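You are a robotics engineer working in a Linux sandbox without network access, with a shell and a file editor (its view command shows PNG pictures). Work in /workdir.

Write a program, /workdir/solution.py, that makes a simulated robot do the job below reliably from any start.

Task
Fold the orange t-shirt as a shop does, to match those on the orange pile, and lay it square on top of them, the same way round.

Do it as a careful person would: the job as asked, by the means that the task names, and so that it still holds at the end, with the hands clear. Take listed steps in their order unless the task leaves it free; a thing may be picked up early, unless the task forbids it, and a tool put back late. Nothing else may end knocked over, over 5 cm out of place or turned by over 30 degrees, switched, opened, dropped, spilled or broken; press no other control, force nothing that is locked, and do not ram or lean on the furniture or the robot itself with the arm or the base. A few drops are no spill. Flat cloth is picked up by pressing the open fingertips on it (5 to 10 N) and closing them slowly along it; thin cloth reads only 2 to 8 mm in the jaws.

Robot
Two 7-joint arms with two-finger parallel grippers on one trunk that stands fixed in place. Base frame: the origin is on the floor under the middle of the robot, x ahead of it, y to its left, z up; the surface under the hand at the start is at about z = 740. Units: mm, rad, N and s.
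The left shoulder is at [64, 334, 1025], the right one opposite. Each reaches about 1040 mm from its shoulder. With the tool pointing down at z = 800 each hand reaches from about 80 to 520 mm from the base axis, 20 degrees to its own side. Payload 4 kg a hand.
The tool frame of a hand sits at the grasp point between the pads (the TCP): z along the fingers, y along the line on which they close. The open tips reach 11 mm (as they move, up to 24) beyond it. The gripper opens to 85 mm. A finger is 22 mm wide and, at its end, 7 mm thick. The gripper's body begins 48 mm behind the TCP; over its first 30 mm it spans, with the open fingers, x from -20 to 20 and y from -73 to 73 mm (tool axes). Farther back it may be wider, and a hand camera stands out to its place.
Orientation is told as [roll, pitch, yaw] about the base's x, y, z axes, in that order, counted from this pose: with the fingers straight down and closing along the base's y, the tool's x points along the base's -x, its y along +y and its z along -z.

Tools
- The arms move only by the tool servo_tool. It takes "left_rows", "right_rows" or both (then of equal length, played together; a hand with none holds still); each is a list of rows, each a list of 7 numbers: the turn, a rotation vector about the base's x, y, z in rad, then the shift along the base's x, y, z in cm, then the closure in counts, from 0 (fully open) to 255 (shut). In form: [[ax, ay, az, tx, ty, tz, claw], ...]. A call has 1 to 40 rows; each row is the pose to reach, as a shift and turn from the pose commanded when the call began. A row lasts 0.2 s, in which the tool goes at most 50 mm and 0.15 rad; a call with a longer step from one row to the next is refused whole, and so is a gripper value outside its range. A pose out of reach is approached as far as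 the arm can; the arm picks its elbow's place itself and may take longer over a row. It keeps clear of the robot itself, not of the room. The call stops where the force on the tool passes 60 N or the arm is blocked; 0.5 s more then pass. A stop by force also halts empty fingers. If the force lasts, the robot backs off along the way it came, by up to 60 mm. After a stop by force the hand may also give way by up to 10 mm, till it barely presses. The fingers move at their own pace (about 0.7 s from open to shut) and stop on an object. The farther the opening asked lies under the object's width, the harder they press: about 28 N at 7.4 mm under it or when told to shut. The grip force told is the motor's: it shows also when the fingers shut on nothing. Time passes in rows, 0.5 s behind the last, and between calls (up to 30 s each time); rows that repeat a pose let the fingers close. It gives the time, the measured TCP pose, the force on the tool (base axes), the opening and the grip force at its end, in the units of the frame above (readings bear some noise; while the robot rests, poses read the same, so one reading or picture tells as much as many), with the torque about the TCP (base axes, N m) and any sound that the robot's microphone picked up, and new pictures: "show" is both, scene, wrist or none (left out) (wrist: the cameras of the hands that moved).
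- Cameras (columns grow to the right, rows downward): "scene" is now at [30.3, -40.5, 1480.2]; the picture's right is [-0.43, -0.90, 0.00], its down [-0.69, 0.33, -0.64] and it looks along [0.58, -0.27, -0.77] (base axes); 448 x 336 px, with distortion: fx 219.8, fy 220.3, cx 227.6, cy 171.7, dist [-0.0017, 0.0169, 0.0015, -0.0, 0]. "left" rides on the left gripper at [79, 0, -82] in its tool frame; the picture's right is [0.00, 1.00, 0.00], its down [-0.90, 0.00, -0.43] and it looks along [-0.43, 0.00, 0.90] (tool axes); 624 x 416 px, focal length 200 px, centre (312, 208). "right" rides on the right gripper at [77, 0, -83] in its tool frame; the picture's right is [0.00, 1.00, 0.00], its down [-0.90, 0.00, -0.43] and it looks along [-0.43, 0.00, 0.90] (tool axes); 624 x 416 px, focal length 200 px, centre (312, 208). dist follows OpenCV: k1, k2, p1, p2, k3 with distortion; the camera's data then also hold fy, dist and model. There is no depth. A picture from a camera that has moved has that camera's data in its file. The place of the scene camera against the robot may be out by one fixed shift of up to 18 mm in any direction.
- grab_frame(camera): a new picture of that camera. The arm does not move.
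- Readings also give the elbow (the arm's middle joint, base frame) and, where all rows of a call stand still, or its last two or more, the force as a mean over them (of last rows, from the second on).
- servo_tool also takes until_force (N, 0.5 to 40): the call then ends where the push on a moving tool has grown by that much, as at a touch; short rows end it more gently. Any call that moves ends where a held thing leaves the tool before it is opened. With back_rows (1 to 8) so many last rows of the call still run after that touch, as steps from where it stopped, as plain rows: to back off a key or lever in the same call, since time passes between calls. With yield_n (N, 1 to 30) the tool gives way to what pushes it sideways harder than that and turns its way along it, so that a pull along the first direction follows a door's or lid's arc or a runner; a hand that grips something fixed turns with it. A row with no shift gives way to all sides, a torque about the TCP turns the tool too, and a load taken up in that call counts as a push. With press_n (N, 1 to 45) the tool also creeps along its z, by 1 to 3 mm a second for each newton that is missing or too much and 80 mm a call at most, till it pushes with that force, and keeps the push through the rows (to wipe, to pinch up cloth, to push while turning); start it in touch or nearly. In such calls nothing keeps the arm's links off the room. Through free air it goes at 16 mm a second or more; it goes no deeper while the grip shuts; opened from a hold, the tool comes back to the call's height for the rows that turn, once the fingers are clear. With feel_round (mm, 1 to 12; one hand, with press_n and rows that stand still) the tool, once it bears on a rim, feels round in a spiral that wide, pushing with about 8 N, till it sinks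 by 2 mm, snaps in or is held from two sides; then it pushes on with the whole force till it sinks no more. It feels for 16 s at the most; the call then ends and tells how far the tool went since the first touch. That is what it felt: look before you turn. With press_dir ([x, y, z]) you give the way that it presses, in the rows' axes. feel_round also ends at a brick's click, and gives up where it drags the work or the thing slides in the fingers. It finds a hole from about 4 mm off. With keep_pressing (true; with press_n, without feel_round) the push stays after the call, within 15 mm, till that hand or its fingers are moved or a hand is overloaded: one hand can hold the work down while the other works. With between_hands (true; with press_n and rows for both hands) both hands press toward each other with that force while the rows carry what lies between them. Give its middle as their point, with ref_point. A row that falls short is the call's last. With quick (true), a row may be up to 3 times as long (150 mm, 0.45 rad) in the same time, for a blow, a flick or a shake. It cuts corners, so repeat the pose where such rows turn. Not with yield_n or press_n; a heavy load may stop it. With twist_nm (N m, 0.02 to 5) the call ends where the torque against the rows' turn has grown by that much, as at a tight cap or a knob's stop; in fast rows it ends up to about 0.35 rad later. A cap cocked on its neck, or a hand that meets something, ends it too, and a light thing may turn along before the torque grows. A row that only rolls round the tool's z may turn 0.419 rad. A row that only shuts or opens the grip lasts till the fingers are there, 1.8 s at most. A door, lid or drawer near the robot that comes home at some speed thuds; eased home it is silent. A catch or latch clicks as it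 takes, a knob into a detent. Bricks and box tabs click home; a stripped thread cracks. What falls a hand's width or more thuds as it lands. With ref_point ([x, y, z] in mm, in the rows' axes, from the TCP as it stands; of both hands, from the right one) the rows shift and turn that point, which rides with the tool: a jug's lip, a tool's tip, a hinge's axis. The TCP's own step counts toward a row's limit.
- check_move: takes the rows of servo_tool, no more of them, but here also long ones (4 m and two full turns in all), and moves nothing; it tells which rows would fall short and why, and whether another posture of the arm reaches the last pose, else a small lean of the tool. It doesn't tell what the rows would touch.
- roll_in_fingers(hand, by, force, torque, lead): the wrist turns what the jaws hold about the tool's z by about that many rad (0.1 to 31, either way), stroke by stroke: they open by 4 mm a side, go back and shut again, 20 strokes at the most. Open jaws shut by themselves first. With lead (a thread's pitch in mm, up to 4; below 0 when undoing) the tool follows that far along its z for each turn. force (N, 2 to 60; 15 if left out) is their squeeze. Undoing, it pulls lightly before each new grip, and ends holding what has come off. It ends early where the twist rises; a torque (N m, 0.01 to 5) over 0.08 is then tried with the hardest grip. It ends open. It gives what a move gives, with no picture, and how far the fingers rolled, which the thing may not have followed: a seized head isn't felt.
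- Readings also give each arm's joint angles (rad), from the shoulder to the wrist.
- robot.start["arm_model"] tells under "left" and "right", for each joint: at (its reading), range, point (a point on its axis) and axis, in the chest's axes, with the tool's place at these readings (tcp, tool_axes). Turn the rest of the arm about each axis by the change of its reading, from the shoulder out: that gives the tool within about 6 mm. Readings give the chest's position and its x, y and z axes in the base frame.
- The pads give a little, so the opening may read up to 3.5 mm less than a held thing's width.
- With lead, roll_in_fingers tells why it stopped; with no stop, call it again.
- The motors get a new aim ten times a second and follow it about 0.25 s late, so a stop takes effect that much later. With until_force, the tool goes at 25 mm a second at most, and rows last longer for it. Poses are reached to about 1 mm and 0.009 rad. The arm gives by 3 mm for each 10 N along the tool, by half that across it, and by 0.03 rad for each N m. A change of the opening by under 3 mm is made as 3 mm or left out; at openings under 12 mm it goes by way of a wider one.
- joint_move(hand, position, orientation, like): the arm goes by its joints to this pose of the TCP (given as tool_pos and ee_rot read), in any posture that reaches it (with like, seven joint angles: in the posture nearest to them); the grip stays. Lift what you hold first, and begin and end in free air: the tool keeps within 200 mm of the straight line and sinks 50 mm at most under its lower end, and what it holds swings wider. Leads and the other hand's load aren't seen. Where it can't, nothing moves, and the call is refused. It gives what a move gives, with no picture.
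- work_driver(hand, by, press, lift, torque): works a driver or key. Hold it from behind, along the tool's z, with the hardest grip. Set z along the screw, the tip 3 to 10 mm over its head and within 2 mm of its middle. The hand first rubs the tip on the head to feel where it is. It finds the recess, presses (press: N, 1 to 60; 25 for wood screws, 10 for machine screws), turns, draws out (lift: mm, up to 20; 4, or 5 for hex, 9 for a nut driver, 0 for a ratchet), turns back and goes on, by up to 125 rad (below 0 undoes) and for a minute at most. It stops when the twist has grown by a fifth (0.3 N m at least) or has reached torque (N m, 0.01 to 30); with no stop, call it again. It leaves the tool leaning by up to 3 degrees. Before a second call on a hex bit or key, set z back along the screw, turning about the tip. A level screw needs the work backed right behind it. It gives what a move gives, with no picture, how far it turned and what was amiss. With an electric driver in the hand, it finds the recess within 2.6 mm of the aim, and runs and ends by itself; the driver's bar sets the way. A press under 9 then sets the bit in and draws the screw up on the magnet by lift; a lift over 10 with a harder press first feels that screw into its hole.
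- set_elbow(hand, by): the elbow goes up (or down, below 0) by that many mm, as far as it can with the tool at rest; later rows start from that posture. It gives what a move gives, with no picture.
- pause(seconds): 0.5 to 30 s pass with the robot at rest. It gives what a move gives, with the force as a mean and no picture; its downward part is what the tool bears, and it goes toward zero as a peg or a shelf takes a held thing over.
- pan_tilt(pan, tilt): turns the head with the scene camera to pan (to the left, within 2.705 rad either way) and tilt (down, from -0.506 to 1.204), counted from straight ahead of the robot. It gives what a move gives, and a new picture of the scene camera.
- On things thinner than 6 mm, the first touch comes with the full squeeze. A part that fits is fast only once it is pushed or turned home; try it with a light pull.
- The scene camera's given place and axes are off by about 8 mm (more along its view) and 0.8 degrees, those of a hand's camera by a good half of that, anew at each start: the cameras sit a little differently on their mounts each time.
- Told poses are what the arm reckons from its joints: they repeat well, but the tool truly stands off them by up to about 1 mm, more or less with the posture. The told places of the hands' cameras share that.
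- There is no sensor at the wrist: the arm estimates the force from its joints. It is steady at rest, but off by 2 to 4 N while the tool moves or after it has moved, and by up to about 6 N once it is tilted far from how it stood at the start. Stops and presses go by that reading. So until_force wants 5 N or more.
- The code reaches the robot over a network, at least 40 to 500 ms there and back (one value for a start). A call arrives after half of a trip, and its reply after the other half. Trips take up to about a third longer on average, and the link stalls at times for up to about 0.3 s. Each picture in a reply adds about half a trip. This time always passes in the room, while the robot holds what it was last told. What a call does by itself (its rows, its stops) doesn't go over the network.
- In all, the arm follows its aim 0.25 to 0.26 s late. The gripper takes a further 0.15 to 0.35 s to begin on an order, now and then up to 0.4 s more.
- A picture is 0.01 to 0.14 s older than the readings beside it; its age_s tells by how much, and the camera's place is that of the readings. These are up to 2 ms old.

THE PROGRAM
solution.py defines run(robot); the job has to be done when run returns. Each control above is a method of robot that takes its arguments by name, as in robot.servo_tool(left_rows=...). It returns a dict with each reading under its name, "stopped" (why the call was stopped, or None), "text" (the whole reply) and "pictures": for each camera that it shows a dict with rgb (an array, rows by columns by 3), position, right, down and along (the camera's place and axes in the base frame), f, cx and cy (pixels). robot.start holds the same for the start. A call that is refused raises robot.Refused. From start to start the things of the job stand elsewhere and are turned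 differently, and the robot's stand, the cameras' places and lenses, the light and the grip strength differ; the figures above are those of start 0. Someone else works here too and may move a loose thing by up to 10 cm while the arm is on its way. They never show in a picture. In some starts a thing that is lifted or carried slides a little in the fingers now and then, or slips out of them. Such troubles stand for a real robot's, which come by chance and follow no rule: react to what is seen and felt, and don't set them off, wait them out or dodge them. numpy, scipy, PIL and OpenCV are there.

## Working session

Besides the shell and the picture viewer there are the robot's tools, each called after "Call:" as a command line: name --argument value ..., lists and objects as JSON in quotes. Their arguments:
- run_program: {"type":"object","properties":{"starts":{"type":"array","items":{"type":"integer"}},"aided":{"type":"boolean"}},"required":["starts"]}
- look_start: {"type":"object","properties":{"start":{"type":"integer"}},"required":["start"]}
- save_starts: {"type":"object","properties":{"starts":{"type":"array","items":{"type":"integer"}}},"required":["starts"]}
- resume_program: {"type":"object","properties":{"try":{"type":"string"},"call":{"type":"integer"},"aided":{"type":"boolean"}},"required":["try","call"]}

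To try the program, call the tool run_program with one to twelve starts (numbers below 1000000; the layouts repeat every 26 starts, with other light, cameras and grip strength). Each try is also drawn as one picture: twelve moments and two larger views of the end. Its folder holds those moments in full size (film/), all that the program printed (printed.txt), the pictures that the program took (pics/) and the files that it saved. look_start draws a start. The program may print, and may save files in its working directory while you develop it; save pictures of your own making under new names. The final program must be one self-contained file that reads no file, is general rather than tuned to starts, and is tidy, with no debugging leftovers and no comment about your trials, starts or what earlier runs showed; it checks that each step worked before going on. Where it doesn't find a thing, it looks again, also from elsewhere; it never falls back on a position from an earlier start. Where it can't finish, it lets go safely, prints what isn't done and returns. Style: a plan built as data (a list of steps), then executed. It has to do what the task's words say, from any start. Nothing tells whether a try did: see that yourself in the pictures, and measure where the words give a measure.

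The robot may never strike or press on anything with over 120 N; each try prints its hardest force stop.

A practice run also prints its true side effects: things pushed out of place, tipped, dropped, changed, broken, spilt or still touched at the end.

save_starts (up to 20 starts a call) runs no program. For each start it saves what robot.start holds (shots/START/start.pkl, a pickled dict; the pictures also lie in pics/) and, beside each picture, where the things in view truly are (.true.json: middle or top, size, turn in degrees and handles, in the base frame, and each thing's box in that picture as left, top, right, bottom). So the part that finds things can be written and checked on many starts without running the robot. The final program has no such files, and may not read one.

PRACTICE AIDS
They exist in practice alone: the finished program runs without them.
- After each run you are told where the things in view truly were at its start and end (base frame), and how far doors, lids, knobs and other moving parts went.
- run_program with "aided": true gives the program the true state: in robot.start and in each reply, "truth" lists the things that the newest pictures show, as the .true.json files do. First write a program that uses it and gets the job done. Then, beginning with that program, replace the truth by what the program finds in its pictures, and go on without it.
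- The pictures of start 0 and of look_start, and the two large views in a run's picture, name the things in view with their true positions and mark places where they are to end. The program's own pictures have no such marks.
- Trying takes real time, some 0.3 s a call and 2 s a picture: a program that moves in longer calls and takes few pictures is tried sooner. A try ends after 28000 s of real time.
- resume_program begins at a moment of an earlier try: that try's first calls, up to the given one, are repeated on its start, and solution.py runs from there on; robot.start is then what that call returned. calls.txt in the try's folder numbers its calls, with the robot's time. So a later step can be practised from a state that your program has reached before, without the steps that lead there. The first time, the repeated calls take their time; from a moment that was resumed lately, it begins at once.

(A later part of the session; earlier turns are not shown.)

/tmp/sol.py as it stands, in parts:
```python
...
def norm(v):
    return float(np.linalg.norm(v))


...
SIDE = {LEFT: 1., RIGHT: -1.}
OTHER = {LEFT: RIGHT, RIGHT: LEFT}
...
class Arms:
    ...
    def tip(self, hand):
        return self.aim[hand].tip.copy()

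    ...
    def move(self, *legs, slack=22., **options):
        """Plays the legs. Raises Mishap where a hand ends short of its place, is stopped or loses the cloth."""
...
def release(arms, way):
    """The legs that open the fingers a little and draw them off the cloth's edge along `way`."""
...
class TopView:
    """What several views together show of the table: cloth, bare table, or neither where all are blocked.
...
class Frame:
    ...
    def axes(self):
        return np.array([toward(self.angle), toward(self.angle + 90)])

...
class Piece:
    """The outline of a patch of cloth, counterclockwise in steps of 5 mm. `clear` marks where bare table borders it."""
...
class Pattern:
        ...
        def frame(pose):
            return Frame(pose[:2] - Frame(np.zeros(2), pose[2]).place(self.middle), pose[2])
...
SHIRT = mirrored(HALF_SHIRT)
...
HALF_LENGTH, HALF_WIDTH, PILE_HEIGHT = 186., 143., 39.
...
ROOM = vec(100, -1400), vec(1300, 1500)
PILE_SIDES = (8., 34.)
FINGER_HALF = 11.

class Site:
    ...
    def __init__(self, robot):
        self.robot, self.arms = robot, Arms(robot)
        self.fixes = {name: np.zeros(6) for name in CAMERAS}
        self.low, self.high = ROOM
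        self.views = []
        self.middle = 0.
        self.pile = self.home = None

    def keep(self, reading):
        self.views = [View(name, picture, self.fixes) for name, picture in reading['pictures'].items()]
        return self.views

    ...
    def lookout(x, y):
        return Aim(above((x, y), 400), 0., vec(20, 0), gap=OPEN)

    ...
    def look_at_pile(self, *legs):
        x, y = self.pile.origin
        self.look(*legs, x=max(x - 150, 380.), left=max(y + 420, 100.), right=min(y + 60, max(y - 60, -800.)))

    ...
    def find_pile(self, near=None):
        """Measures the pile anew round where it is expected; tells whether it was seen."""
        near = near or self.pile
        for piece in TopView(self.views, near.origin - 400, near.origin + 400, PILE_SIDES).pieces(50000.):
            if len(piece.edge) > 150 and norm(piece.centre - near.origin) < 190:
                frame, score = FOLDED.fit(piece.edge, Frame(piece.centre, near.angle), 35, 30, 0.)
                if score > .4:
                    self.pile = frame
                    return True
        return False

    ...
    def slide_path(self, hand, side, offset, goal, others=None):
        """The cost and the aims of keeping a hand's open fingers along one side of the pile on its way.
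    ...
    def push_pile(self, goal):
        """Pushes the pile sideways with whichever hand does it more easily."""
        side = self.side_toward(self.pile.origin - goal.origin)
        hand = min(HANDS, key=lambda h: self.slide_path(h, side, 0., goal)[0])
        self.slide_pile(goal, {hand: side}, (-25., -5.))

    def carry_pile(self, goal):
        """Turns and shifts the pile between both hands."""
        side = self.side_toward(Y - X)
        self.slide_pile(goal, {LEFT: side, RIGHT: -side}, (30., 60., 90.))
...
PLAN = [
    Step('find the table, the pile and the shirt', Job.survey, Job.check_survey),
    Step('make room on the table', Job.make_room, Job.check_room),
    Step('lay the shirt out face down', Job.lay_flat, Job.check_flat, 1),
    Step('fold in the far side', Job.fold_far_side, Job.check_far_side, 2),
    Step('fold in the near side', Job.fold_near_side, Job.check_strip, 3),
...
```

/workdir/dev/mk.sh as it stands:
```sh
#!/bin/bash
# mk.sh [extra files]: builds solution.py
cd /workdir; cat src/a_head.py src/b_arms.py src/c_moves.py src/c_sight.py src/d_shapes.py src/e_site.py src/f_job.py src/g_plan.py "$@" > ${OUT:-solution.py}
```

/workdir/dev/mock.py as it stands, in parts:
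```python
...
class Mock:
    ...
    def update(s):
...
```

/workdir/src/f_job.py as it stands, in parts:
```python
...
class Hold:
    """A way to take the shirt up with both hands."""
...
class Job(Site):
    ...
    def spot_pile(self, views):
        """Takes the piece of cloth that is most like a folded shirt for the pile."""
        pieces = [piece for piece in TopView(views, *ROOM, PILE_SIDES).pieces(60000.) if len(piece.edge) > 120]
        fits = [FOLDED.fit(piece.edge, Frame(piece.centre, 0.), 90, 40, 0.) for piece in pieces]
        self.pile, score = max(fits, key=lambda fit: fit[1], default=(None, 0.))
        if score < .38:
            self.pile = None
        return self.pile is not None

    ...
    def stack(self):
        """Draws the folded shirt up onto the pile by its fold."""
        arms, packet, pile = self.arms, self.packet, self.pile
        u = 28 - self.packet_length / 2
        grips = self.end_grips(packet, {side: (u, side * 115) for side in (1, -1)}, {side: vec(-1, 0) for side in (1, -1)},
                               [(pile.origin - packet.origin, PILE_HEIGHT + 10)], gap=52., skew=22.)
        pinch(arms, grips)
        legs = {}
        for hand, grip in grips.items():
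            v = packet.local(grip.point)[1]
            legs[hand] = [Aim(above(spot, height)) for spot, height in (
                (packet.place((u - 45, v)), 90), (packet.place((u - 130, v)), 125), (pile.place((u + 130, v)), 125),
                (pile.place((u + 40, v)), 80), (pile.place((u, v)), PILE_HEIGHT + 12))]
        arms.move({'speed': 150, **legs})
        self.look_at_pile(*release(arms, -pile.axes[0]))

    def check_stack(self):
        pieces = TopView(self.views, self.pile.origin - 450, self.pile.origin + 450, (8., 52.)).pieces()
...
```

View /tmp/m.png

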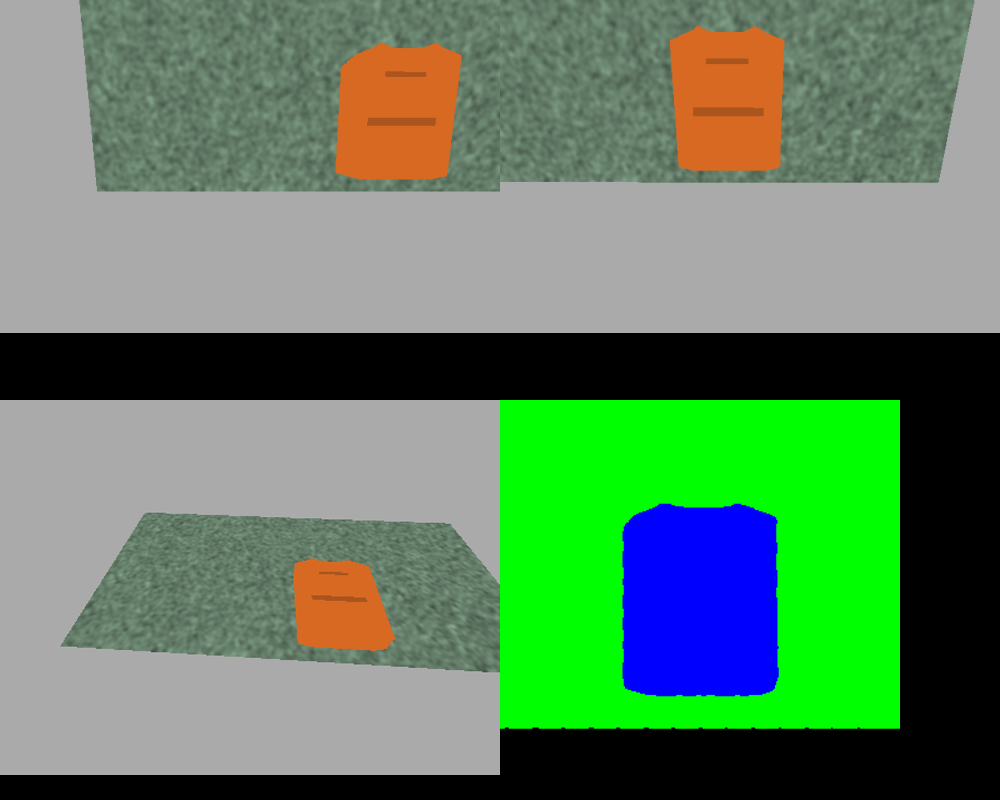

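```bash
cd /workdir; python - <<'E'
import re
p='src/e_site.py'; s=open(p).read()
s=s.replace("PILE_SIDES = (8., 34.)\n","")
s=s.replace("        self.pile = self.home = None\n","        self.pile = self.home = None\n        self.pile_height = PILE_HEIGHT\n")
s=s.replace("near.origin + 400, PILE_SIDES)","near.origin + 400, (8., self.pile_height - 5))")
s=s.replace("""        hand = min(HANDS, key=lambda h: self.slide_path(h, side, 0., goal)[0])
""","""        hand = min(HANDS, key=lambda h: self.slide_path(h, side, 0., goal)[0])
        other = OTHER[hand]
        y = max(SIDE[other] * frame.origin[1] + side * SIDE[other] * HALF_WIDTH for frame in (self.pile, goal)) + 430
        if SIDE[other] * self.arms.tip(other)[1] < y:
            self.arms.move({other: self.lookout(420, SIDE[other] * min(y, 800.))}, slack=200.)
""")
open(p,'w').write(s)
p='src/f_job.py'; s=open(p).read()
s=s.replace("TopView(views, *ROOM, PILE_SIDES)","TopView(views, *ROOM, (8., PILE_HEIGHT - 5))")
s=s.replace("""        arms.move({'speed': 150, **legs})
        self.look_at_pile(*release(arms, -pile.axes[0]))
""","""        arms.move({'speed': 150, **legs})
        self.pile_height = 1.5 * PILE_HEIGHT
        self.look_at_pile(*release(arms, -pile.axes[0]))
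""")
open(p,'w').write(s)
E
cat > dev/dbg.py <<'E'


# ---- development logging
import pickle as _pk, sys as _sys, time as _time, os as _os
_T0 = _time.time()
_RESUME = None
_STOP = None


def _where():
    f, names = _sys._getframe(2), []
    while f:
        names.append(f.f_code.co_name)
        f = f.f_back
    skip = ('play', 'move', 'succeeds', 'execute', 'run', '<module>', 'call', '_logged', '_run', 'inner', 'keep')
    return '/'.join([n for n in names if n not in skip][:2][::-1])


class _Log:
    def __init__(self, robot, first=0):
        self._robot, self.Refused, self.start, self.count = robot, robot.Refused, robot.start, first
        self._file = open('replies.pkl', 'wb') if not hasattr(robot, 'offline') else None
        self._save('start', {}, robot.start, True)

    def _save(self, name, kw, r, rgb=False):
        if self._file:
            r = dict(r)
            r['pictures'] = {c: {k: (cv2.imencode('.png', v)[1] if k == 'rgb' else v) for k, v in p.items()} for c, p in (r.get('pictures') or {}).items()}
            _pk.dump((self.count, name, kw, r), self._file); self._file.flush()

    def __getattr__(self, name):
        def call(**kw):
            self.count += 1
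            try:
                r = getattr(self._robot, name)(**kw)
            except self.Refused as e:
                print('  REFUSED', self.count, name, _where(), e)
                self._save(name, kw, {'refused': str(e)})
                raise
            self._save(name, kw, r)
            hands = [h for h in HANDS if h + '_rows' in kw or kw.get('hand') == h]
            print('%3d [%4.0f|%5.1f] %-26s' % (self.count, _time.time() - _T0, r['time'], _where()[-26:]), name[:9] if name != 'servo_tool' else '',
                  *['%s%s F%.0f g%.1f' % (h[0], np.round(r[h + '_tool_pos']).astype(int).tolist(), norm(r[h + '_force']), r[h + '_finger_gap']) for h in hands],
                  ('STOP ' + str(r['stopped'])[:90]) if r['stopped'] else '', 'pic' if r.get('pictures') else '')
            for line in r['text'].split('\n'):
                if 'out of reach' in line: print('      SHORT', line[:200])
            for t in r.get('truth') or []:
                if 'neck' in t and r.get('pictures') and not t.get('name', '').startswith('folded'):
                    print('      T', np.array(t['own_corners']).astype(int).tolist(), 'neck', np.array(t['neck']).astype(int).tolist(), 'open', t['lies_open'], 'top', t['top_z'])
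            return r
        return call


def _fmt(v):
    if isinstance(v, Frame): return 'Fr(%.0f,%.0f,%.1f)' % (*v.origin, v.angle)
    if isinstance(v, (float, np.floating)): return '%.3g' % v
    if isinstance(v, np.ndarray): return str(np.round(v).astype(int).tolist())
    if isinstance(v, Hold): return 'Hold(%s %.0f whole=%s %s)' % (v.kind, v.cost, v.whole, [_fmt(g.point) for g in v.grips.values()])
    if isinstance(v, Piece): return 'Piece(%.2f %s)' % (v.area / SHIRT.area, _fmt(v.centre))
    if isinstance(v, (tuple, list)): return '(' + ' '.join(map(_fmt, v)) + ')'
    return str(v)


def _trace(owner, name):
    f = getattr(owner, name) if owner else globals()[name]
    def inner(*a, **k):
        r = f(*a, **k)
        print('      .', name, _fmt(r), _fmt(a[0].pile) if name == 'find_pile' else '')
        return r
    setattr(owner, name, inner) if owner else globals().__setitem__(name, inner)


for _o, _n in ((Pattern, 'fit'), (None, 'ink'), (None, 'fullness'), (None, 'neckline'), (Job, 'choose_hold'), (Job, 'stretch'), (Job, 'laid_flat'), (Site, 'find_pile'), (Job, 'straight'), (Piece, 'border')):
    _trace(_o, _n)


def _state(job):
    d = {k: v for k, v in job.__dict__.items() if k not in ('robot', 'arms', 'views')}
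    def plain(v):
        if isinstance(v, (Frame, Aim, Piece)): return ('@', type(v).__name__, plain(v.__dict__))
        if isinstance(v, dict): return {k: plain(x) for k, x in v.items()}
        return v
    return plain({'job': d, 'aim': job.arms.aim, 'holding': job.arms.holding})


def _restore(job, state):
    def rich(v):
        if isinstance(v, tuple) and len(v) == 3 and isinstance(v[0], str) and v[0] == '@':
            o = object.__new__(globals()[v[1]]); o.__dict__.update(rich(v[2])); return o
        if isinstance(v, dict): return {k: rich(x) for k, x in v.items()}
        return v
    s = rich(state); job.__dict__.update(s['job']); job.arms.aim = s['aim']; job.arms.holding = s['holding']


class _Done(BaseException): pass


def _wrap_step(i, step):
    do = step.do
    def inner(job):
        print('== step', i, step.goal, 'after call', job.robot.count)
        if _STOP is not None and i >= _STOP: raise _Done
        if job.robot._file: _pk.dump((i, _state(job)), open('state_%d.pkl' % job.robot.count, 'wb'))
        do(job)
    step.do = inner


for _i, _s in enumerate(PLAN): _wrap_step(_i, _s)
_execute = execute


def execute(job, index=0):
    if _RESUME:
        import base64, zlib
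        index, state = _pk.loads(zlib.decompress(base64.b64decode(_RESUME[1])))
        _restore(job, state)
        if job.robot.start.get('pictures'): job.keep(job.robot.start)
    return _execute(job, index)


_run = run


def run(robot):
    try:
        _run(_Log(robot, _RESUME[0] if _RESUME else 0))
    except _Done:
        pass
E
cat > /tmp/x.py <<'E'
MOST_MISHAPS = 2
E
OUT=/tmp/sol.py dev/mk.sh; OMP_NUM_THREADS=1 python dev/mock.py 0 3 & (cd /tmp; OUT=/tmp/sol2.py /workdir/dev/mk.sh dev/dbg.py; SOL=/tmp/sol2.py OMP_NUM_THREADS=1 python /workdir/dev/mock.py 4 | tail -70); wait
```

```text
== step 4 fold in the near side after call 38
 39 [   6|116.7] fold_near_side/pinch        l[456, 745, 841] F0 g42.0 r[385, 225, 841] F0 g42.0  
 40 [   6|119.7] pinch/settle               set_elbow r[385, 225, 841] F0 g42.0  
 41 [   6|122.9] fold_near_side/pinch        l[471, 729, 787] F0 g4.0 r[400, 238, 787] F0 g4.0  
 42 [   6|125.2] one/fold_near_side          l[297, 729, 814] F0 g4.0 r[231, 238, 814] F0 g4.0  pic
      . fit (Fr(519,750,-89.9) 0.945) 
 43 [   6|127.8] one/fold_near_side          l[449, 725, 786] F0 g4.0 r[519, 231, 786] F0 g4.0  
 44 [   7|132.5] fold_near_side/look         l[397, 700, 1151] F0 g85.0 r[397, 140, 1151] F0 g85.0  pic
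      . border [144, 144] 
      . border [-146, -146] 
      . straight (Fr(519,750,-90.0) [290, 290]) 
      . border [-4, -4] 
== step 5 fold the collar half over after call 44
 45 [   7|135.9] fold_length/pinch           l[644, 128, 840] F0 g56.0 r[395, 126, 841] F0 g56.0  
 46 [   7|139.2] fold_length/pinch           l[632, 154, 789] F0 g4.0 r[417, 143, 789] F0 g4.0  
 47 [   7|142.0] one/fold_length             l[623, -107, 883] F0 g4.0 r[411, -117, 883] F0 g4.0  pic
      . border [-4, -4] 
 48 [   7|146.5] one/fold_length             l[626, 486, 790] F0 g4.0 r[411, 467, 784] F0 g4.0  
 49 [   8|151.1] fold_length/look            l[397, 558, 1151] F0 g85.0 r[397, 157, 1150] F0 g85.0  pic
      . border [145, 145] 
      . border [-145, -145] 
      . straight (Fr(519,349,90.0) [290, 290]) 
      . border [-178, -178] 
      . ink 0.226 
== step 6 set the pile in line with the shirt after call 49
 50 [   8|153.0] look_at_pile/look           l[376, 312, 1150] F0 g85.0 r[376, -168, 1150] F0 g85.0  pic
      . fit (Fr(417,-108,0.0) 0.856) 
      . find_pile True Fr(417,-108,0.0)
 51 [   8|155.8] carry_pile/slide_pile       l[506, 70, 843] F0 g85.0 r[506, -286, 843] F0 g85.0  
 52 [   8|158.8] slide_pile/settle          set_elbow l[506, 70, 843] F0 g85.0  
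 53 [   8|161.8] slide_pile/settle          set_elbow r[506, -286, 843] F0 g85.0  
 54 [   8|162.9] carry_pile/slide_pile       l[506, 70, 818] F0 g85.0 r[506, -286, 818] F0 g85.0  
 55 [   8|166.1] carry_pile/slide_pile       l[506, 70, 758] F0 g85.0 r[506, -286, 758] F0 g85.0  
 56 [   8|170.2] carry_pile/slide_pile       l[363, -4, 759] F0 g85.0 r[673, -5, 761] F0 g85.0  
 57 [   9|173.0] look_at_pile/look           l[376, 326, 1151] F0 g85.0 r[376, -154, 1151] F0 g85.0  pic
 58 [   9|176.0] look/settle                set_elbow l[376, 326, 1151] F0 g85.0  
      . fit (Fr(519,-90,89.8) 0.785) 
      . find_pile True Fr(519,-90,89.8)
      . border [145, 145] 
      . border [-145, -145] 
      . straight (Fr(519,348,90.0) [290, 290]) 
      . border [-179, -179] 
      . ink 0.229 
== step 7 draw the shirt onto the pile after call 58
 59 [   9|178.3] stack/pinch                 l[619, 175, 841] F0 g52.0 r[408, 170, 841] F0 g52.0  
 60 [   9|181.5] stack/pinch                 l[628, 199, 789] F0 g4.0 r[397, 194, 789] F0 g4.0  
 61 [   9|185.8] one/stack                   l[627, -239, 813] F0 g4.0 r[403, -255, 813] F0 g4.0  
 62 [   9|190.0] look_at_pile/look           l[376, 330, 1150] F0 g85.0 r[376, -152, 1150] F0 g85.0  pic
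 63 [   9|193.0] look/settle                set_elbow r[376, -151, 1150] F0 g85.0  
== step 8 put the pile back after call 63
 64 [  10|194.3] look_at_pile/look           l[376, 330, 1150] F0 g85.0 r[376, -151, 1150] F0 g85.0  pic
      . fit (Fr(520,-90,89.9) 0.76) 
      . find_pile True Fr(520,-90,89.9)
 65 [  10|196.5] carry_pile/slide_pile       l[342, 0, 844] F0 g85.0 r[696, -1, 846] F0 g85.0  
 66 [  10|197.6] carry_pile/slide_pile       l[342, 0, 819] F0 g85.0 r[696, -1, 821] F0 g85.0  
 67 [  10|200.8] carry_pile/slide_pile       l[342, 0, 759] F0 g85.0 r[696, -1, 761] F0 g85.0  
 68 [  10|204.9] carry_pile/slide_pile       l[506, 67, 758] F0 g85.0 r[506, -246, 758] F0 g85.0  
 69 [  10|208.1] look_at_pile/look           l[376, 330, 1151] F0 g85.0 r[376, -150, 1151] F0 g85.0  pic
      . fit (Fr(416,-85,-0.1) 0.64) 
      . find_pile True Fr(416,-85,-0.1)
 70 [  10|210.4] put_pile_back/push_pile     r[415, -658, 1150] F0 g85.0  
 71 [  10|213.2] push_pile/slide_pile        l[410, -262, 844] F0 g85.0  
 72 [  10|214.3] push_pile/slide_pile        l[410, -262, 819] F0 g85.0  
 73 [  10|217.5] push_pile/slide_pile        l[410, -262, 759] F0 g85.0  
 74 [  10|220.4] push_pile/slide_pile        l[411, -68, 758] F0 g85.0  
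 75 [  11|223.8] look_at_pile/look           l[375, 508, 1150] F0 g85.0 r[375, 27, 1150] F0 g85.0  pic
      . fit (Fr(417,86,-0.1) 0.706) 
      . find_pile True Fr(417,86,-0.1)
done
   sim 224 s, cpu 10 s, elbows 6 [None, 'loose -9', 'side -17']
== layout 0 (466, -762)
done
   sim 230 s, cpu 10 s, elbows 4 [None, 'loose -15', 'side -17']
   MOCK fold_length/pinch near 54 [ 399. -195.  817.] [ 639. -194.  815.]
   MOCK fold_length near 7 [ 410. -191.  785.] [ 626. -191.  783.]
== layout 3 (616, -613)
done
   sim 214 s, cpu 10 s, elbows 2 [None, 'loose -14', 'side -17']
   MOCK turn_pile/carry_pile/slide_pile/look_at_pile/look near 4 [ 385. -173.  739.] [ 746. -169.  742.]
```

```bash
cd /workdir; python - <<'E'
p='dev/dbg.py'; s=open(p).read()
s=s.replace("_STOP = None\n","_STOP = None\n_UNTIL = None\n")
s=s.replace("            self.count += 1\n","            if _UNTIL and self._file and _time.time() > (_UNTIL[0] if abs(_time.time() - _UNTIL[0]) < 30000 else _T0 + _UNTIL[1]): raise _Done\n            self.count += 1\n")
open(p,'w').write(s)
E
cat > dev/go.sh <<'E'
#!/bin/bash
# go.sh limit_seconds [python lines...]: builds a logging solution.py
cd /workdir; L=$1; shift
{ echo "_UNTIL = ($(( $(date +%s) + L )), $L)"; for a in "$@"; do echo "$a"; done; } > /tmp/opts.py
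dev/mk.sh dev/dbg.py /tmp/opts.py; python -c "import ast;ast.parse(open('solution.py').read())"; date
E
chmod +x dev/go.sh; dev/go.sh 3300 "MOST_MISHAPS = 2"; tail -3 solution.py
```

```text
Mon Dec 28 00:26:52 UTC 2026
        pass
_UNTIL = (1798420912, 3300)
MOST_MISHAPS = 2
```

Call:
run_program --starts '[0,3,4,6,7,13,17,20,21,8,12,19]' --aided true

```text
start 0: the program ran to its end; ended at 314 s after 95 calls; force stops 0; side effects: none; picture: runs/024_start0/film.png
truly, at the start (base frame, mm): orange t-shirt middle [545.0, -279.0, 781.0], its own corners (two of the hem, then the upper outer ends) [[420.0, -210.0, 742.0], [549.0, -261.0, 741.0], [445.0, -338.0, 743.0], [492.0, -188.0, 741.0]], the middle of its top edge [680.0, -315.0, 749.0], 13% lying open; folded orange t-shirt middle [466.0, -762.0, 769.0], turned -89.0 degrees
truly, at the end (base frame, mm): orange t-shirt middle [528.0, -158.0, 774.0], its own corners (two of the hem, then the upper outer ends) [[614.0, -252.0, 755.0], [490.0, -66.0, 753.0], [490.0, -259.0, 741.0], [573.0, -108.0, 822.0]], the middle of its top edge [558.0, -175.0, 830.0], 15% lying open
86, 632, 1150] F1 g85.0 r[481, -231, 965] F1 g1.8  pic
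      T [[475, 393, 751], [432, 245, 755], [477, -263, 837], [493, 116, 741]] neck [509, -177, 743] open 0.34 top 948.0
 81 [2242|267.7] hang/pinch                  l[501, 417, 842] F1 g38.5  
 82 [2269|271.5] hang/pinch                  l[502, 397, 787] F1 g2.1  
 83 [2299|275.1] lay_away/stretch            l[504, 450, 1398] F3 g2.1 r[505, -206, 1399] F3 g1.8  
 84 [2332|279.5] lay_away/stretch            l[504, 542, 1398] F6 g2.1 r[505, -298, 1399] F4 g2.1  
      . stretch 826 
 85 [2380|285.0] lay_flat/lay_away           l[866, 451, 870] F5 g2.1 r[870, -378, 871] F3 g2.1  pic
      T [[860, 434, 834], [671, 127, 742], [840, -325, 757], [612, 78, 742]] neck [754, -226, 742] open 0.4 top 858.0
 86 [2390|286.1] _run_code/lay_flat          l[867, 452, 791] F4 g2.1 r[870, -379, 793] F3 g2.1  
 87 [2410|290.8] lay_flat/look               l[496, 382, 1151] F2 g85.0 r[497, -182, 1152] F3 g85.0  pic
      T [[865, 435, 742], [666, 136, 742], [861, -290, 745], [611, 84, 742]] neck [763, -209, 742] open 0.43 top 783.0
      . fit (Fr(470,-759,-0.9) 0.715) 
      . find_pile True Fr(470,-759,-0.9)
      . choose_hold (Hold(loose -11 whole=False ['[894, 434]', '[629, 74]']) Piece(0.45 [811, 38]) 0) 
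 88 [2414|294.3] lay_flat/pinch              l[881, 454, 843] F3 g38.5 r[611, 71, 842] F2 g38.5  
 89 [2416|296.2] pinch/settle               set_elbow l[881, 453, 843] F3 g38.5  
 90 [2439|299.4] lay_flat/pinch              l[882, 435, 790] F2 g2.1 r[630, 71, 788] F3 g2.4  
 91 [2471|302.3] lay_away/stretch            l[504, 355, 1398] F3 g2.1 r[505, -95, 1399] F5 g2.4  
 92 [2520|307.5] lay_away/stretch            l[504, 464, 1398] F2 g0.0 r[506, -205, 1398] F1 g2.4 STOP stopped in row 6 (left hand): the held thing left the tool; the commanded pose is now the  
setback: the left hand has no cloth in it
 93 [2550|309.8] _run_code/let_go            l[557, 521, 1131] F2 g85.0 r[556, -100, 826] F3 g2.4  
 94 [2568|311.6] _run_code/let_go            l[558, 520, 1131] F2 g85.0 r[557, -99, 824] F3 g40.2  
 95 [2584|313.5] let_go/look                 l[497, 380, 1151] F2 g85.0 r[496, -180, 1152] F2 g85.0  pic
      T [[614, -252, 755], [490, -66, 753], [490, -259, 741], [573, -108, 822]] neck [558, -175, 830] open 0.15 top 849.0
not done: lay the shirt out face down; fold in the far side; fold in the near side; fold the collar half over; set the pile in line with the shirt; draw the shirt onto the pile; put the pile back

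start 3: the program ran to its end; ended at 149 s after 44 calls; force stops 0; side effects: none; picture: runs/024_start3/film.png
truly, at the start (base frame, mm): orange t-shirt middle [611.0, -128.0, 781.0], its own corners (two of the hem, then the upper outer ends) [[469.0, -143.0, 742.0], [604.0, -111.0, 741.0], [564.0, -233.0, 743.0], [516.0, -84.0, 741.0]], the middle of its top edge [743.0, -79.0, 749.0], 13% lying open
truly, at the end (base frame, mm): orange t-shirt middle [760.0, 93.0, 745.0], its own corners (two of the hem, then the upper outer ends) [[542.0, 427.0, 742.0], [920.0, 459.0, 742.0], [887.0, -84.0, 745.0], [491.0, -83.0, 741.0]], the middle of its top edge [789.0, -217.0, 742.0], 83% lying open
       l[503, 411, 1400] F0 g3.4 r[505, -153, 1400] F3 g1.9  
 33 [1058|115.0] lay_away/stretch            l[504, 453, 1399] F5 g3.0 r[505, -194, 1399] F5 g2.3 STOP stopped in row 4 (right hand): the force on the tool changed by as much as was asked; the  
      . stretch 634 
 34 [1115|119.0] lay_flat/lay_away           l[914, 454, 868] F3 g2.7 r[914, -180, 869] F4 g2.3  pic
      T [[543, 428, 742], [929, 455, 847], [876, -125, 767], [490, -83, 741]] neck [778, -226, 742] open 0.79 top 867.0
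      . fit (Fr(794,422,-90.9) 0.336) 
      . laid_flat False 
 35 [1139|120.2] _run_code/lay_flat          l[915, 457, 789] F3 g2.7 r[916, -177, 791] F3 g2.3  
 36 [1173|124.5] lay_flat/look               l[496, 384, 1151] F2 g85.1 r[497, -184, 1151] F1 g85.1  pic
      T [[542, 429, 742], [922, 460, 742], [887, -84, 745], [491, -83, 741]] neck [789, -217, 742] open 0.83 top 772.0
      . fit (Fr(619,-608,-0.4) 0.747) 
      . find_pile True Fr(619,-608,-0.4)
      . fit (Fr(787,433,-89.3) 0.29) 
      . choose_hold (None Piece(0.89 [753, 117]) 0) 
 37 [1177|128.4] hang/pinch                  l[939, 483, 841] F2 g36.1  
 38 [1207|132.3] hang/pinch                  l[934, 467, 788] F1 g0.0  
setback: the left hand has no cloth in it
 39 [1210|134.9] _run_code/let_go            l[934, 465, 788] F1 g39.9 r[498, -184, 1151] F2 g85.1  
 40 [1214|137.8] let_go/look                 l[494, 384, 1150] F0 g85.1 r[497, -184, 1151] F1 g85.1  pic
      T [[542, 429, 742], [920, 459, 742], [887, -84, 745], [491, -83, 741]] neck [789, -217, 742] open 0.83 top 772.0
== step 2 lay the shirt out face down after call 40
      . fit (Fr(619,-608,-0.3) 0.754) 
      . find_pile True Fr(619,-608,-0.3)
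      . fit (Fr(786,433,-89.3) 0.287) 
      . choose_hold (None Piece(0.87 [748, 116]) 0) 
 41 [1217|140.6] hang/pinch                  l[529, 426, 841] F1 g36.5  
 42 [1252|143.7] hang/pinch                  l[542, 414, 787] F1 g0.0  
setback: the left hand has no cloth in it
 43 [1255|145.6] _run_code/let_go            l[542, 414, 787] F1 g39.9 r[498, -184, 1151] F5 g85.1  
 44 [1260|148.2] let_go/look                 l[496, 384, 1151] F1 g85.1 r[498, -184, 1151] F1 g85.1  pic
      T [[542, 427, 742], [920, 459, 742], [887, -84, 745], [491, -83, 741]] neck [789, -217, 742] open 0.83 top 772.0
not done: lay the shirt out face down; fold in the far side; fold in the near side; fold the collar half over; set the pile in line with the shirt; draw the shirt onto the pile; put the pile back

start 4: the program ran to its end; ended at 379 s after 101 calls; force stops 0; side effects: cs pile was pushed out of place; picture: runs/024_start4/film.png
truly, at the start (base frame, mm): orange t-shirt middle [420.0, 573.0, 781.0], its own corners (two of the hem, then the upper outer ends) [[278.0, 563.0, 742.0], [414.0, 590.0, 741.0], [369.0, 470.0, 743.0], [327.0, 620.0, 741.0]], the middle of its top edge [554.0, 617.0, 749.0], 13% lying open; folded orange t-shirt middle [417.0, 88.0, 769.0], turned -89.0 degrees; folded orange t-shirt middle [422.0, 92.0, 749.0], turned -91.0 degrees
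truly, at the end (base frame, mm): orange t-shirt middle [588.0, 462.0, 749.0], its own corners (two of the hem, then the upper outer ends) [[879.0, 378.0, 749.0], [860.0, 661.0, 777.0], [396.0, 683.0, 741.0], [392.0, 179.0, 760.0]], the middle of its top edge [550.0, 443.0, 747.0], 64% lying open
 89 [2538|338.7] lay_flat/pinch              l[879, 213, 788] F3 g3.4 r[508, 201, 792] F1 g2.3  
 90 [2568|342.5] lay_away/stretch            l[500, 637, 1395] F3 g3.4 r[500, 235, 1391] F2 g2.7  
 91 [2586|345.4] lay_away/stretch            l[502, 673, 1395] F10 g3.0 r[497, 199, 1390] F7 g1.9 STOP stopped in row 3 (left hand): the force on the tool changed by as much as was asked; the c 
      . stretch 452 
 92 [2647|352.6] lay_flat/lay_away           l[853, 665, 864] F4 g3.0 r[850, 209, 863] F4 g1.9  pic
      T [[863, 213, 856], [875, 665, 867], [396, 683, 741], [375, 181, 767]] neck [550, 442, 748] open 0.65 top 867.0
 93 [2659|353.8] _run_code/lay_flat          l[854, 665, 786] F5 g3.0 r[851, 210, 785] F5 g1.9  
 94 [2691|359.2] lay_flat/look               l[493, 694, 1149] F1 g85.1 r[500, 123, 1150] F5 g85.1  pic
      T [[879, 378, 749], [860, 661, 777], [396, 683, 741], [392, 179, 760]] neck [550, 443, 747] open 0.64 top 783.0
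      . fit (Fr(417,-115,0.1) 0.808) 
      . find_pile True Fr(417,-115,0.1)
      . fit (Fr(895,447,-176.8) 0.27) 
      . choose_hold (None Piece(0.67 [635, 462]) 0) 
 95 [2694|362.0] lay_flat/hang               r[420, -8, 1150] F3 g85.1  
 96 [2698|364.9] hang/pinch                  l[375, 428, 841] F3 g36.1  
 97 [2719|368.1] hang/pinch                  l[393, 426, 787] F2 g0.0  
setback: the left hand has no cloth in it
 98 [2725|370.8] _run_code/let_go            l[393, 426, 786] F4 g39.9 r[420, -8, 1150] F3 g85.1  
 99 [2733|374.0] let_go/look                 l[494, 695, 1149] F3 g85.1 r[500, 123, 1150] F2 g85.1  pic
      T [[879, 378, 749], [860, 661, 777], [396, 683, 741], [392, 179, 760]] neck [550, 443, 747] open 0.64 top 783.0
100 [2738|376.5] look_at_pile/look           l[374, 309, 1149] F0 g85.1 r[380, -180, 1150] F2 g85.1  pic
      T [[879, 378, 749], [860, 661, 777], [396, 683, 741], [392, 179, 760]] neck [550, 443, 747] open 0.64 top 783.0
      . fit (Fr(421,-117,0.3) 0.729) 
      . find_pile True Fr(421,-117,0.3)
101 [2740|379.1] put_pile_back/push_pile     r[398, -425, 1158] F10 g83.6 STOP stopped in row 6 (right hand): the arm was blocked (hand on something outside); the comman 
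setback: stopped in row 6 (right hand): the arm was blocked (hand on something outside); the commanded pose is now the measured one
not done: lay the shirt out face down; fold in the far side; fold in the near side; fold the collar half over; set the pile in line with the shirt; draw the shirt onto the pile; put the pile back

start 6: the program ran to its end; ended at 221 s after 68 calls; force stops 1, the hardest at 60 N; side effects: none; picture: runs/024_start6/film.png
truly, at the start (base frame, mm): orange t-shirt middle [645.0, 393.0, 781.0], its own corners (two of the hem, then the upper outer ends) [[517.0, 455.0, 742.0], [648.0, 411.0, 741.0], [550.0, 328.0, 743.0], [587.0, 481.0, 741.0]], the middle of its top edge [783.0, 365.0, 749.0], 13% lying open; folded orange t-shirt middle [566.0, -63.0, 769.0], turned -89.0 degrees; folded orange t-shirt middle [572.0, -58.0, 749.0], turned -91.0 degrees
truly, at the end (base frame, mm): orange t-shirt middle [677.0, 348.0, 748.0], its own corners (two of the hem, then the upper outer ends) [[594.0, 79.0, 742.0], [821.0, 186.0, 760.0], [878.0, 630.0, 758.0], [312.0, 346.0, 735.0]], the middle of its top edge [589.0, 591.0, 742.0], 71% lying open; folded orange t-shirt middle [563.0, -64.0, 769.0], turned -88.0 degrees; folded orange t-shirt middle [566.0, -62.0, 749.0], turned -90.0 degrees
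(right hand): the force on the tool changed by as much as was asked; the  
      . stretch 650 
 56 [1712|190.1] lay_flat/lay_away           l[867, 625, 868] F7 g2.4 r[866, -20, 871] F6 g1.6  pic
      T [[547, 4, 742], [891, 10, 826], [870, 626, 839], [312, 347, 735]] neck [597, 585, 742] open 0.76 top 864.0
 57 [1724|191.1] _run_code/lay_flat          l[867, 625, 789] F6 g2.4 r[866, -21, 792] F6 g1.6  
 58 [1745|192.6] lay_flat/look               l[868, 625, 788] F2 g34.3 r[866, -18, 793] F1 g34.3 STOP stopped in row 1 (right hand): the force on the tool passed its limit at 60 N (the reading pic
      T [[595, 4, 742], [821, 186, 760], [877, 631, 759], [312, 346, 735]] neck [589, 591, 742] open 0.74 top 783.0
setback: stopped in row 1 (right hand): the force on the tool passed its limit at 60 N (the readings are from after the stop); the commanded pose is now the measured one
 59 [1763|194.5] _run_code/let_go            l[869, 624, 788] F2 g40.5 r[866, -18, 793] F1 g40.5  
 60 [1780|197.3] let_go/look                 l[496, 537, 1151] F2 g84.8 r[495, -22, 1150] F1 g85.3  pic
      T [[595, 4, 742], [821, 186, 760], [878, 630, 758], [312, 346, 735]] neck [589, 591, 742] open 0.74 top 783.0
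 61 [1788|203.9] settle/swing_to            joint_mov l[496, 538, 1151] F1 g84.8  
 62 [1793|206.0] look_at_pile/look           l[417, 153, 1150] F1 g84.8 r[417, -327, 1150] F1 g85.3  pic
      T [[595, 4, 742], [821, 186, 760], [878, 630, 758], [312, 346, 735]] neck [589, 591, 742] open 0.74 top 783.0
      . fit (Fr(567,-269,1.0) 0.73) 
      . find_pile True Fr(567,-269,1.0)
 63 [1795|207.1] put_pile_back/push_pile     l[416, 225, 1150] F4 g84.8  
 64 [1799|210.4] push_pile/slide_pile        r[565, -448, 843] F1 g85.3  
 65 [1801|211.3] push_pile/slide_pile        r[566, -447, 819] F1 g85.3  
 66 [1805|214.3] push_pile/slide_pile        r[565, -447, 759] F1 g85.3  
 67 [1821|217.1] push_pile/slide_pile        r[559, -218, 759] F3 g85.3  
 68 [1830|220.9] look_at_pile/look           l[412, 358, 1150] F3 g84.8 r[412, -122, 1150] F1 g85.3  pic
      T [[594, 79, 742], [821, 186, 760], [878, 630, 758], [312, 346, 735]] neck [589, 591, 742] open 0.71 top 783.0
      . fit (Fr(573,83,-7.0) 0.118) 
      . find_pile False Fr(566,-62,-0.3)
setback: the pile is not where it was slid
not done: lay the shirt out face down; fold in the far side; fold in the near side; fold the collar half over; set the pile in line with the shirt; draw the shirt onto the pile; put the pile back

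start 7: the program ran to its end; ended at 251 s after 70 calls; force stops 0; side effects: none; picture: runs/024_start7/film.png
truly, at the start (base frame, mm): orange t-shirt middle [449.0, 61.0, 781.0], its own corners (two of the hem, then the upper outer ends) [[309.0, 87.0, 742.0], [447.0, 79.0, 741.0], [374.0, -27.0, 743.0], [370.0, 130.0, 741.0]], the middle of its top edge [589.0, 70.0, 749.0], 13% lying open; folded orange t-shirt middle [466.0, -462.0, 769.0], turned -89.0 degrees; folded orange t-shirt middle [472.0, -458.0, 749.0], turned -91.0 degrees
truly, at the end (base frame, mm): orange t-shirt middle [536.0, 181.0, 756.0], its own corners (two of the hem, then the upper outer ends) [[459.0, 292.0, 749.0], [621.0, 304.0, 747.0], [580.0, 264.0, 758.0], [425.0, 122.0, 764.0]], the middle of its top edge [503.0, 367.0, 742.0], 29% lying open
 -178] 
setback: the folded shirt is not the size of those on the pile
 59 [2002|219.9] _run_code/let_go            l[396, 401, 1151] F1 g85.1 r[397, -6, 1152] F3 g84.8  
 60 [2004|221.8] let_go/look                 l[496, 383, 1150] F1 g85.1 r[496, -183, 1152] F2 g84.8  pic
      T [[459, 292, 749], [621, 304, 747], [580, 264, 759], [425, 122, 764]] neck [504, 366, 742] open 0.28 top 800.0
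      . border [148, 195] 
      . border [-106, -171] 
      . straight (Fr(534,437,-89.1) [254, 366]) 
      . border [87, 51] 
setback: the sides are not folded in straight
== step 1 make room on the table after call 60
 61 [2007|223.7] make_room/look              l[496, 383, 1150] F1 g85.1 r[497, -182, 1152] F2 g84.8  pic
      T [[459, 292, 749], [621, 304, 747], [580, 264, 759], [425, 122, 764]] neck [504, 366, 742] open 0.28 top 800.0
== step 2 lay the shirt out face down after call 61
      . fit (Fr(462,-459,-0.3) 0.775) 
      . find_pile True Fr(462,-459,-0.3)
      . choose_hold (None Piece(0.30 [537, 190]) 0) 
 62 [2009|226.2] hang/pinch                  l[580, 399, 842] F1 g35.6  
 63 [2029|230.2] hang/pinch                  l[581, 382, 788] F1 g0.0  
setback: the left hand has no cloth in it
 64 [2030|232.2] _run_code/let_go            l[581, 382, 786] F2 g40.0 r[496, -182, 1152] F3 g84.8  
 65 [2035|234.7] let_go/look                 l[495, 384, 1151] F1 g85.1 r[496, -182, 1151] F2 g84.8  pic
      T [[459, 292, 749], [621, 304, 747], [580, 264, 758], [425, 122, 764]] neck [503, 367, 742] open 0.29 top 800.0
== step 2 lay the shirt out face down after call 65
      . fit (Fr(463,-460,-0.5) 0.768) 
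      . find_pile True Fr(463,-460,-0.5)
      . choose_hold (None Piece(0.30 [537, 191]) 0) 
 66 [2039|237.7] lay_flat/hang               r[417, -367, 1152] F3 g84.8  
 67 [2043|241.2] hang/pinch                  l[684, 47, 842] F1 g36.7  
 68 [2073|244.4] hang/pinch                  l[671, 59, 788] F1 g0.0  
setback: the left hand has no cloth in it
 69 [2103|247.3] _run_code/let_go            l[671, 58, 787] F1 g40.0 r[416, -367, 1152] F1 g84.8  
 70 [2116|250.5] let_go/look                 l[496, 384, 1150] F1 g85.1 r[496, -183, 1152] F1 g84.8  pic
      T [[459, 292, 749], [621, 304, 747], [580, 264, 758], [425, 122, 764]] neck [503, 367, 742] open 0.29 top 800.0
not done: lay the shirt out face down; fold in the far side; fold in the near side; fold the collar half over; set the pile in line with the shirt; draw the shirt onto the pile; put the pile back

start 13: the program ran to its end; ended at 171 s after 50 calls; force stops 0; side effects: none; picture: runs/024_start13/film.png
truly, at the start (base frame, mm): orange t-shirt middle [504.0, -94.0, 781.0], its own corners (two of the hem, then the upper outer ends) [[397.0, 1.0, 742.0], [512.0, -77.0, 741.0], [394.0, -130.0, 743.0], [472.0, 6.0, 741.0]], the middle of its top edge [629.0, -158.0, 749.0], 13% lying open; folded orange t-shirt middle [516.0, -513.0, 769.0], turned -89.0 degrees; folded orange t-shirt middle [522.0, -508.0, 749.0], turned -91.0 degrees
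truly, at the end (base frame, mm): orange t-shirt middle [689.0, 121.0, 749.0], its own corners (two of the hem, then the upper outer ends) [[492.0, 462.0, 742.0], [896.0, 404.0, 750.0], [837.0, -83.0, 763.0], [533.0, 66.0, 741.0]], the middle of its top edge [625.0, -140.0, 742.0], 74% lying open
5, 441, 1398] F4 g2.7 r[503, -182, 1396] F7 g2.0 STOP stopped in row 6 (right hand): the force on the tool changed by as much as was asked; the  
      . stretch 610 
 39 [1317|136.1] lay_flat/lay_away           l[867, 435, 870] F3 g2.7 r[868, -175, 871] F5 g1.6  pic
      T [[486, 465, 742], [874, 435, 849], [868, -157, 848], [533, 66, 741]] neck [626, -141, 742] open 0.74 top 864.0
 40 [1328|137.2] _run_code/lay_flat          l[868, 435, 793] F3 g2.7 r[869, -174, 794] F4 g1.6  
 41 [1358|141.7] lay_flat/look               l[496, 384, 1151] F3 g85.0 r[498, -183, 1151] F1 g85.0  pic
      T [[492, 468, 742], [896, 404, 750], [837, -83, 763], [533, 66, 741]] neck [626, -141, 742] open 0.74 top 792.0
      . fit (Fr(519,-511,-0.3) 0.753) 
      . find_pile True Fr(519,-511,-0.3)
      . fit (Fr(655,458,-94.3) 0.294) 
      . choose_hold (Hold(loose -12 whole=False ['[503, 453]', '[448, -6]']) Piece(0.78 [689, 150]) 0) 
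 42 [1362|145.9] lay_flat/pinch              l[490, 472, 842] F1 g37.8 r[430, -14, 842] F2 g38.2  
 43 [1397|149.7] lay_flat/pinch              l[502, 457, 787] F3 g0.8 r[448, -10, 787] F1 g2.7  
setback: the left hand has no cloth in it
 44 [1419|151.8] _run_code/let_go            l[502, 457, 787] F2 g39.8 r[448, -10, 786] F1 g39.8  
 45 [1425|155.0] let_go/look                 l[496, 384, 1151] F2 g85.0 r[496, -185, 1151] F0 g84.6  pic
      T [[492, 462, 742], [896, 404, 750], [837, -83, 763], [533, 66, 741]] neck [626, -141, 742] open 0.74 top 791.0
== step 2 lay the shirt out face down after call 45
      . fit (Fr(519,-511,-0.1) 0.771) 
      . find_pile True Fr(519,-511,-0.1)
      . fit (Fr(657,459,-94.6) 0.285) 
      . choose_hold (None Piece(0.78 [689, 150]) 0) 
 46 [1429|158.2] lay_flat/hang               r[417, -542, 1151] F1 g84.6  
 47 [1433|161.6] hang/pinch                  l[555, -131, 843] F2 g35.9  
 48 [1470|164.7] hang/pinch                  l[562, -114, 787] F2 g0.0  
setback: the left hand has no cloth in it
 49 [1475|167.2] _run_code/let_go            l[562, -114, 786] F1 g40.2 r[416, -543, 1151] F1 g84.6  
 50 [1481|170.4] let_go/look                 l[496, 384, 1151] F1 g85.0 r[496, -184, 1151] F1 g84.6  pic
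      T [[492, 462, 742], [896, 404, 750], [837, -83, 763], [533, 66, 741]] neck [625, -140, 742] open 0.74 top 791.0
not done: lay the shirt out face down; fold in the far side; fold in the near side; fold the collar half over; set the pile in line with the shirt; draw the shirt onto the pile; put the pile back

start 17: the program ran to its end; ended at 289 s after 84 calls; force stops 0; side effects: none; picture: runs/024_start17/film.png
truly, at the start (base frame, mm): orange t-shirt middle [487.0, 498.0, 781.0], its own corners (two of the hem, then the upper outer ends) [[350.0, 536.0, 742.0], [486.0, 516.0, 741.0], [404.0, 418.0, 743.0], [415.0, 574.0, 741.0]], the middle of its top edge [627.0, 494.0, 749.0], 13% lying open; folded orange t-shirt middle [516.0, -13.0, 769.0], turned -89.0 degrees; folded orange t-shirt middle [522.0, -8.0, 749.0], turned -91.0 degrees
truly, at the end (base frame, mm): orange t-shirt middle [789.0, 441.0, 748.0], its own corners (two of the hem, then the upper outer ends) [[697.0, 536.0, 742.0], [867.0, 822.0, 749.0], [511.0, 611.0, 743.0], [877.0, 61.0, 754.0]], the middle of its top edge [626.0, 250.0, 742.0], 55% lying open; folded orange t-shirt middle [516.0, -10.0, 769.0], turned -88.0 degrees; folded orange t-shirt middle [518.0, -9.0, 749.0], turned -90.0 degrees
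lay_flat/pinch              l[583, 316, 786] F0 g0.0 r[854, 65, 790] F1 g1.9 STOP stopped in row 12 (left hand): the held thing left the tool; the commanded pose is now the 
setback: the left hand has no cloth in it
 71 [2057|248.7] _run_code/let_go            l[583, 316, 785] F1 g40.0 r[855, 65, 790] F1 g40.0  
 72 [2064|251.7] let_go/look                 l[496, 598, 1151] F1 g85.2 r[495, 38, 1150] F2 g85.2  pic
      T [[697, 536, 742], [867, 822, 749], [511, 611, 743], [876, 61, 755]] neck [626, 250, 742] open 0.55 top 779.0
== step 2 lay the shirt out face down after call 72
      . fit (Fr(516,-205,-0.0) 0.685) 
      . find_pile True Fr(516,-205,-0.0)
      . fit (Fr(1134,651,-141.6) 0.311) 
      . choose_hold (None Piece(0.58 [752, 432]) 0) 
 73 [2069|255.1] lay_flat/hang               r[417, -346, 1150] F1 g85.2  
 74 [2073|257.9] hang/pinch                  l[840, 68, 846] F2 g36.4  
 75 [2100|261.8] hang/pinch                  l[851, 82, 791] F2 g0.0  
setback: the left hand has no cloth in it
 76 [2102|264.4] _run_code/let_go            l[852, 82, 789] F1 g40.0 r[416, -348, 1150] F1 g85.2  
 77 [2106|267.9] let_go/look                 l[495, 598, 1151] F2 g85.2 r[496, 38, 1150] F1 g85.2  pic
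      T [[697, 536, 742], [867, 822, 749], [511, 611, 743], [877, 61, 754]] neck [626, 250, 742] open 0.55 top 779.0
 78 [2111|271.4] look_at_pile/look           l[376, 216, 1151] F2 g85.2 r[377, -264, 1150] F1 g85.2  pic
      T [[697, 536, 742], [867, 822, 749], [511, 611, 743], [877, 61, 754]] neck [626, 250, 742] open 0.55 top 779.0
      . fit (Fr(519,-209,0.5) 0.705) 
      . find_pile True Fr(519,-209,0.5)
 79 [2113|273.5] put_pile_back/push_pile     l[415, 279, 1151] F2 g85.2  
 80 [2117|276.4] push_pile/slide_pile        r[516, -388, 843] F1 g85.2  
 81 [2118|277.5] push_pile/slide_pile        r[516, -387, 818] F1 g85.2  
 82 [2122|280.6] push_pile/slide_pile        r[515, -387, 758] F0 g85.2  
 83 [2129|284.3] push_pile/slide_pile        r[514, -165, 758] F2 g85.2  
 84 [2136|288.3] look_at_pile/look           l[376, 412, 1152] F1 g85.2 r[376, -69, 1151] F1 g85.2  pic
      T [[697, 536, 742], [867, 822, 749], [511, 611, 743], [877, 61, 754]] neck [626, 250, 742] open 0.55 top 779.0
      . fit (Fr(518,-4,0.7) 0.55) 
      . find_pile True Fr(518,-4,0.7)
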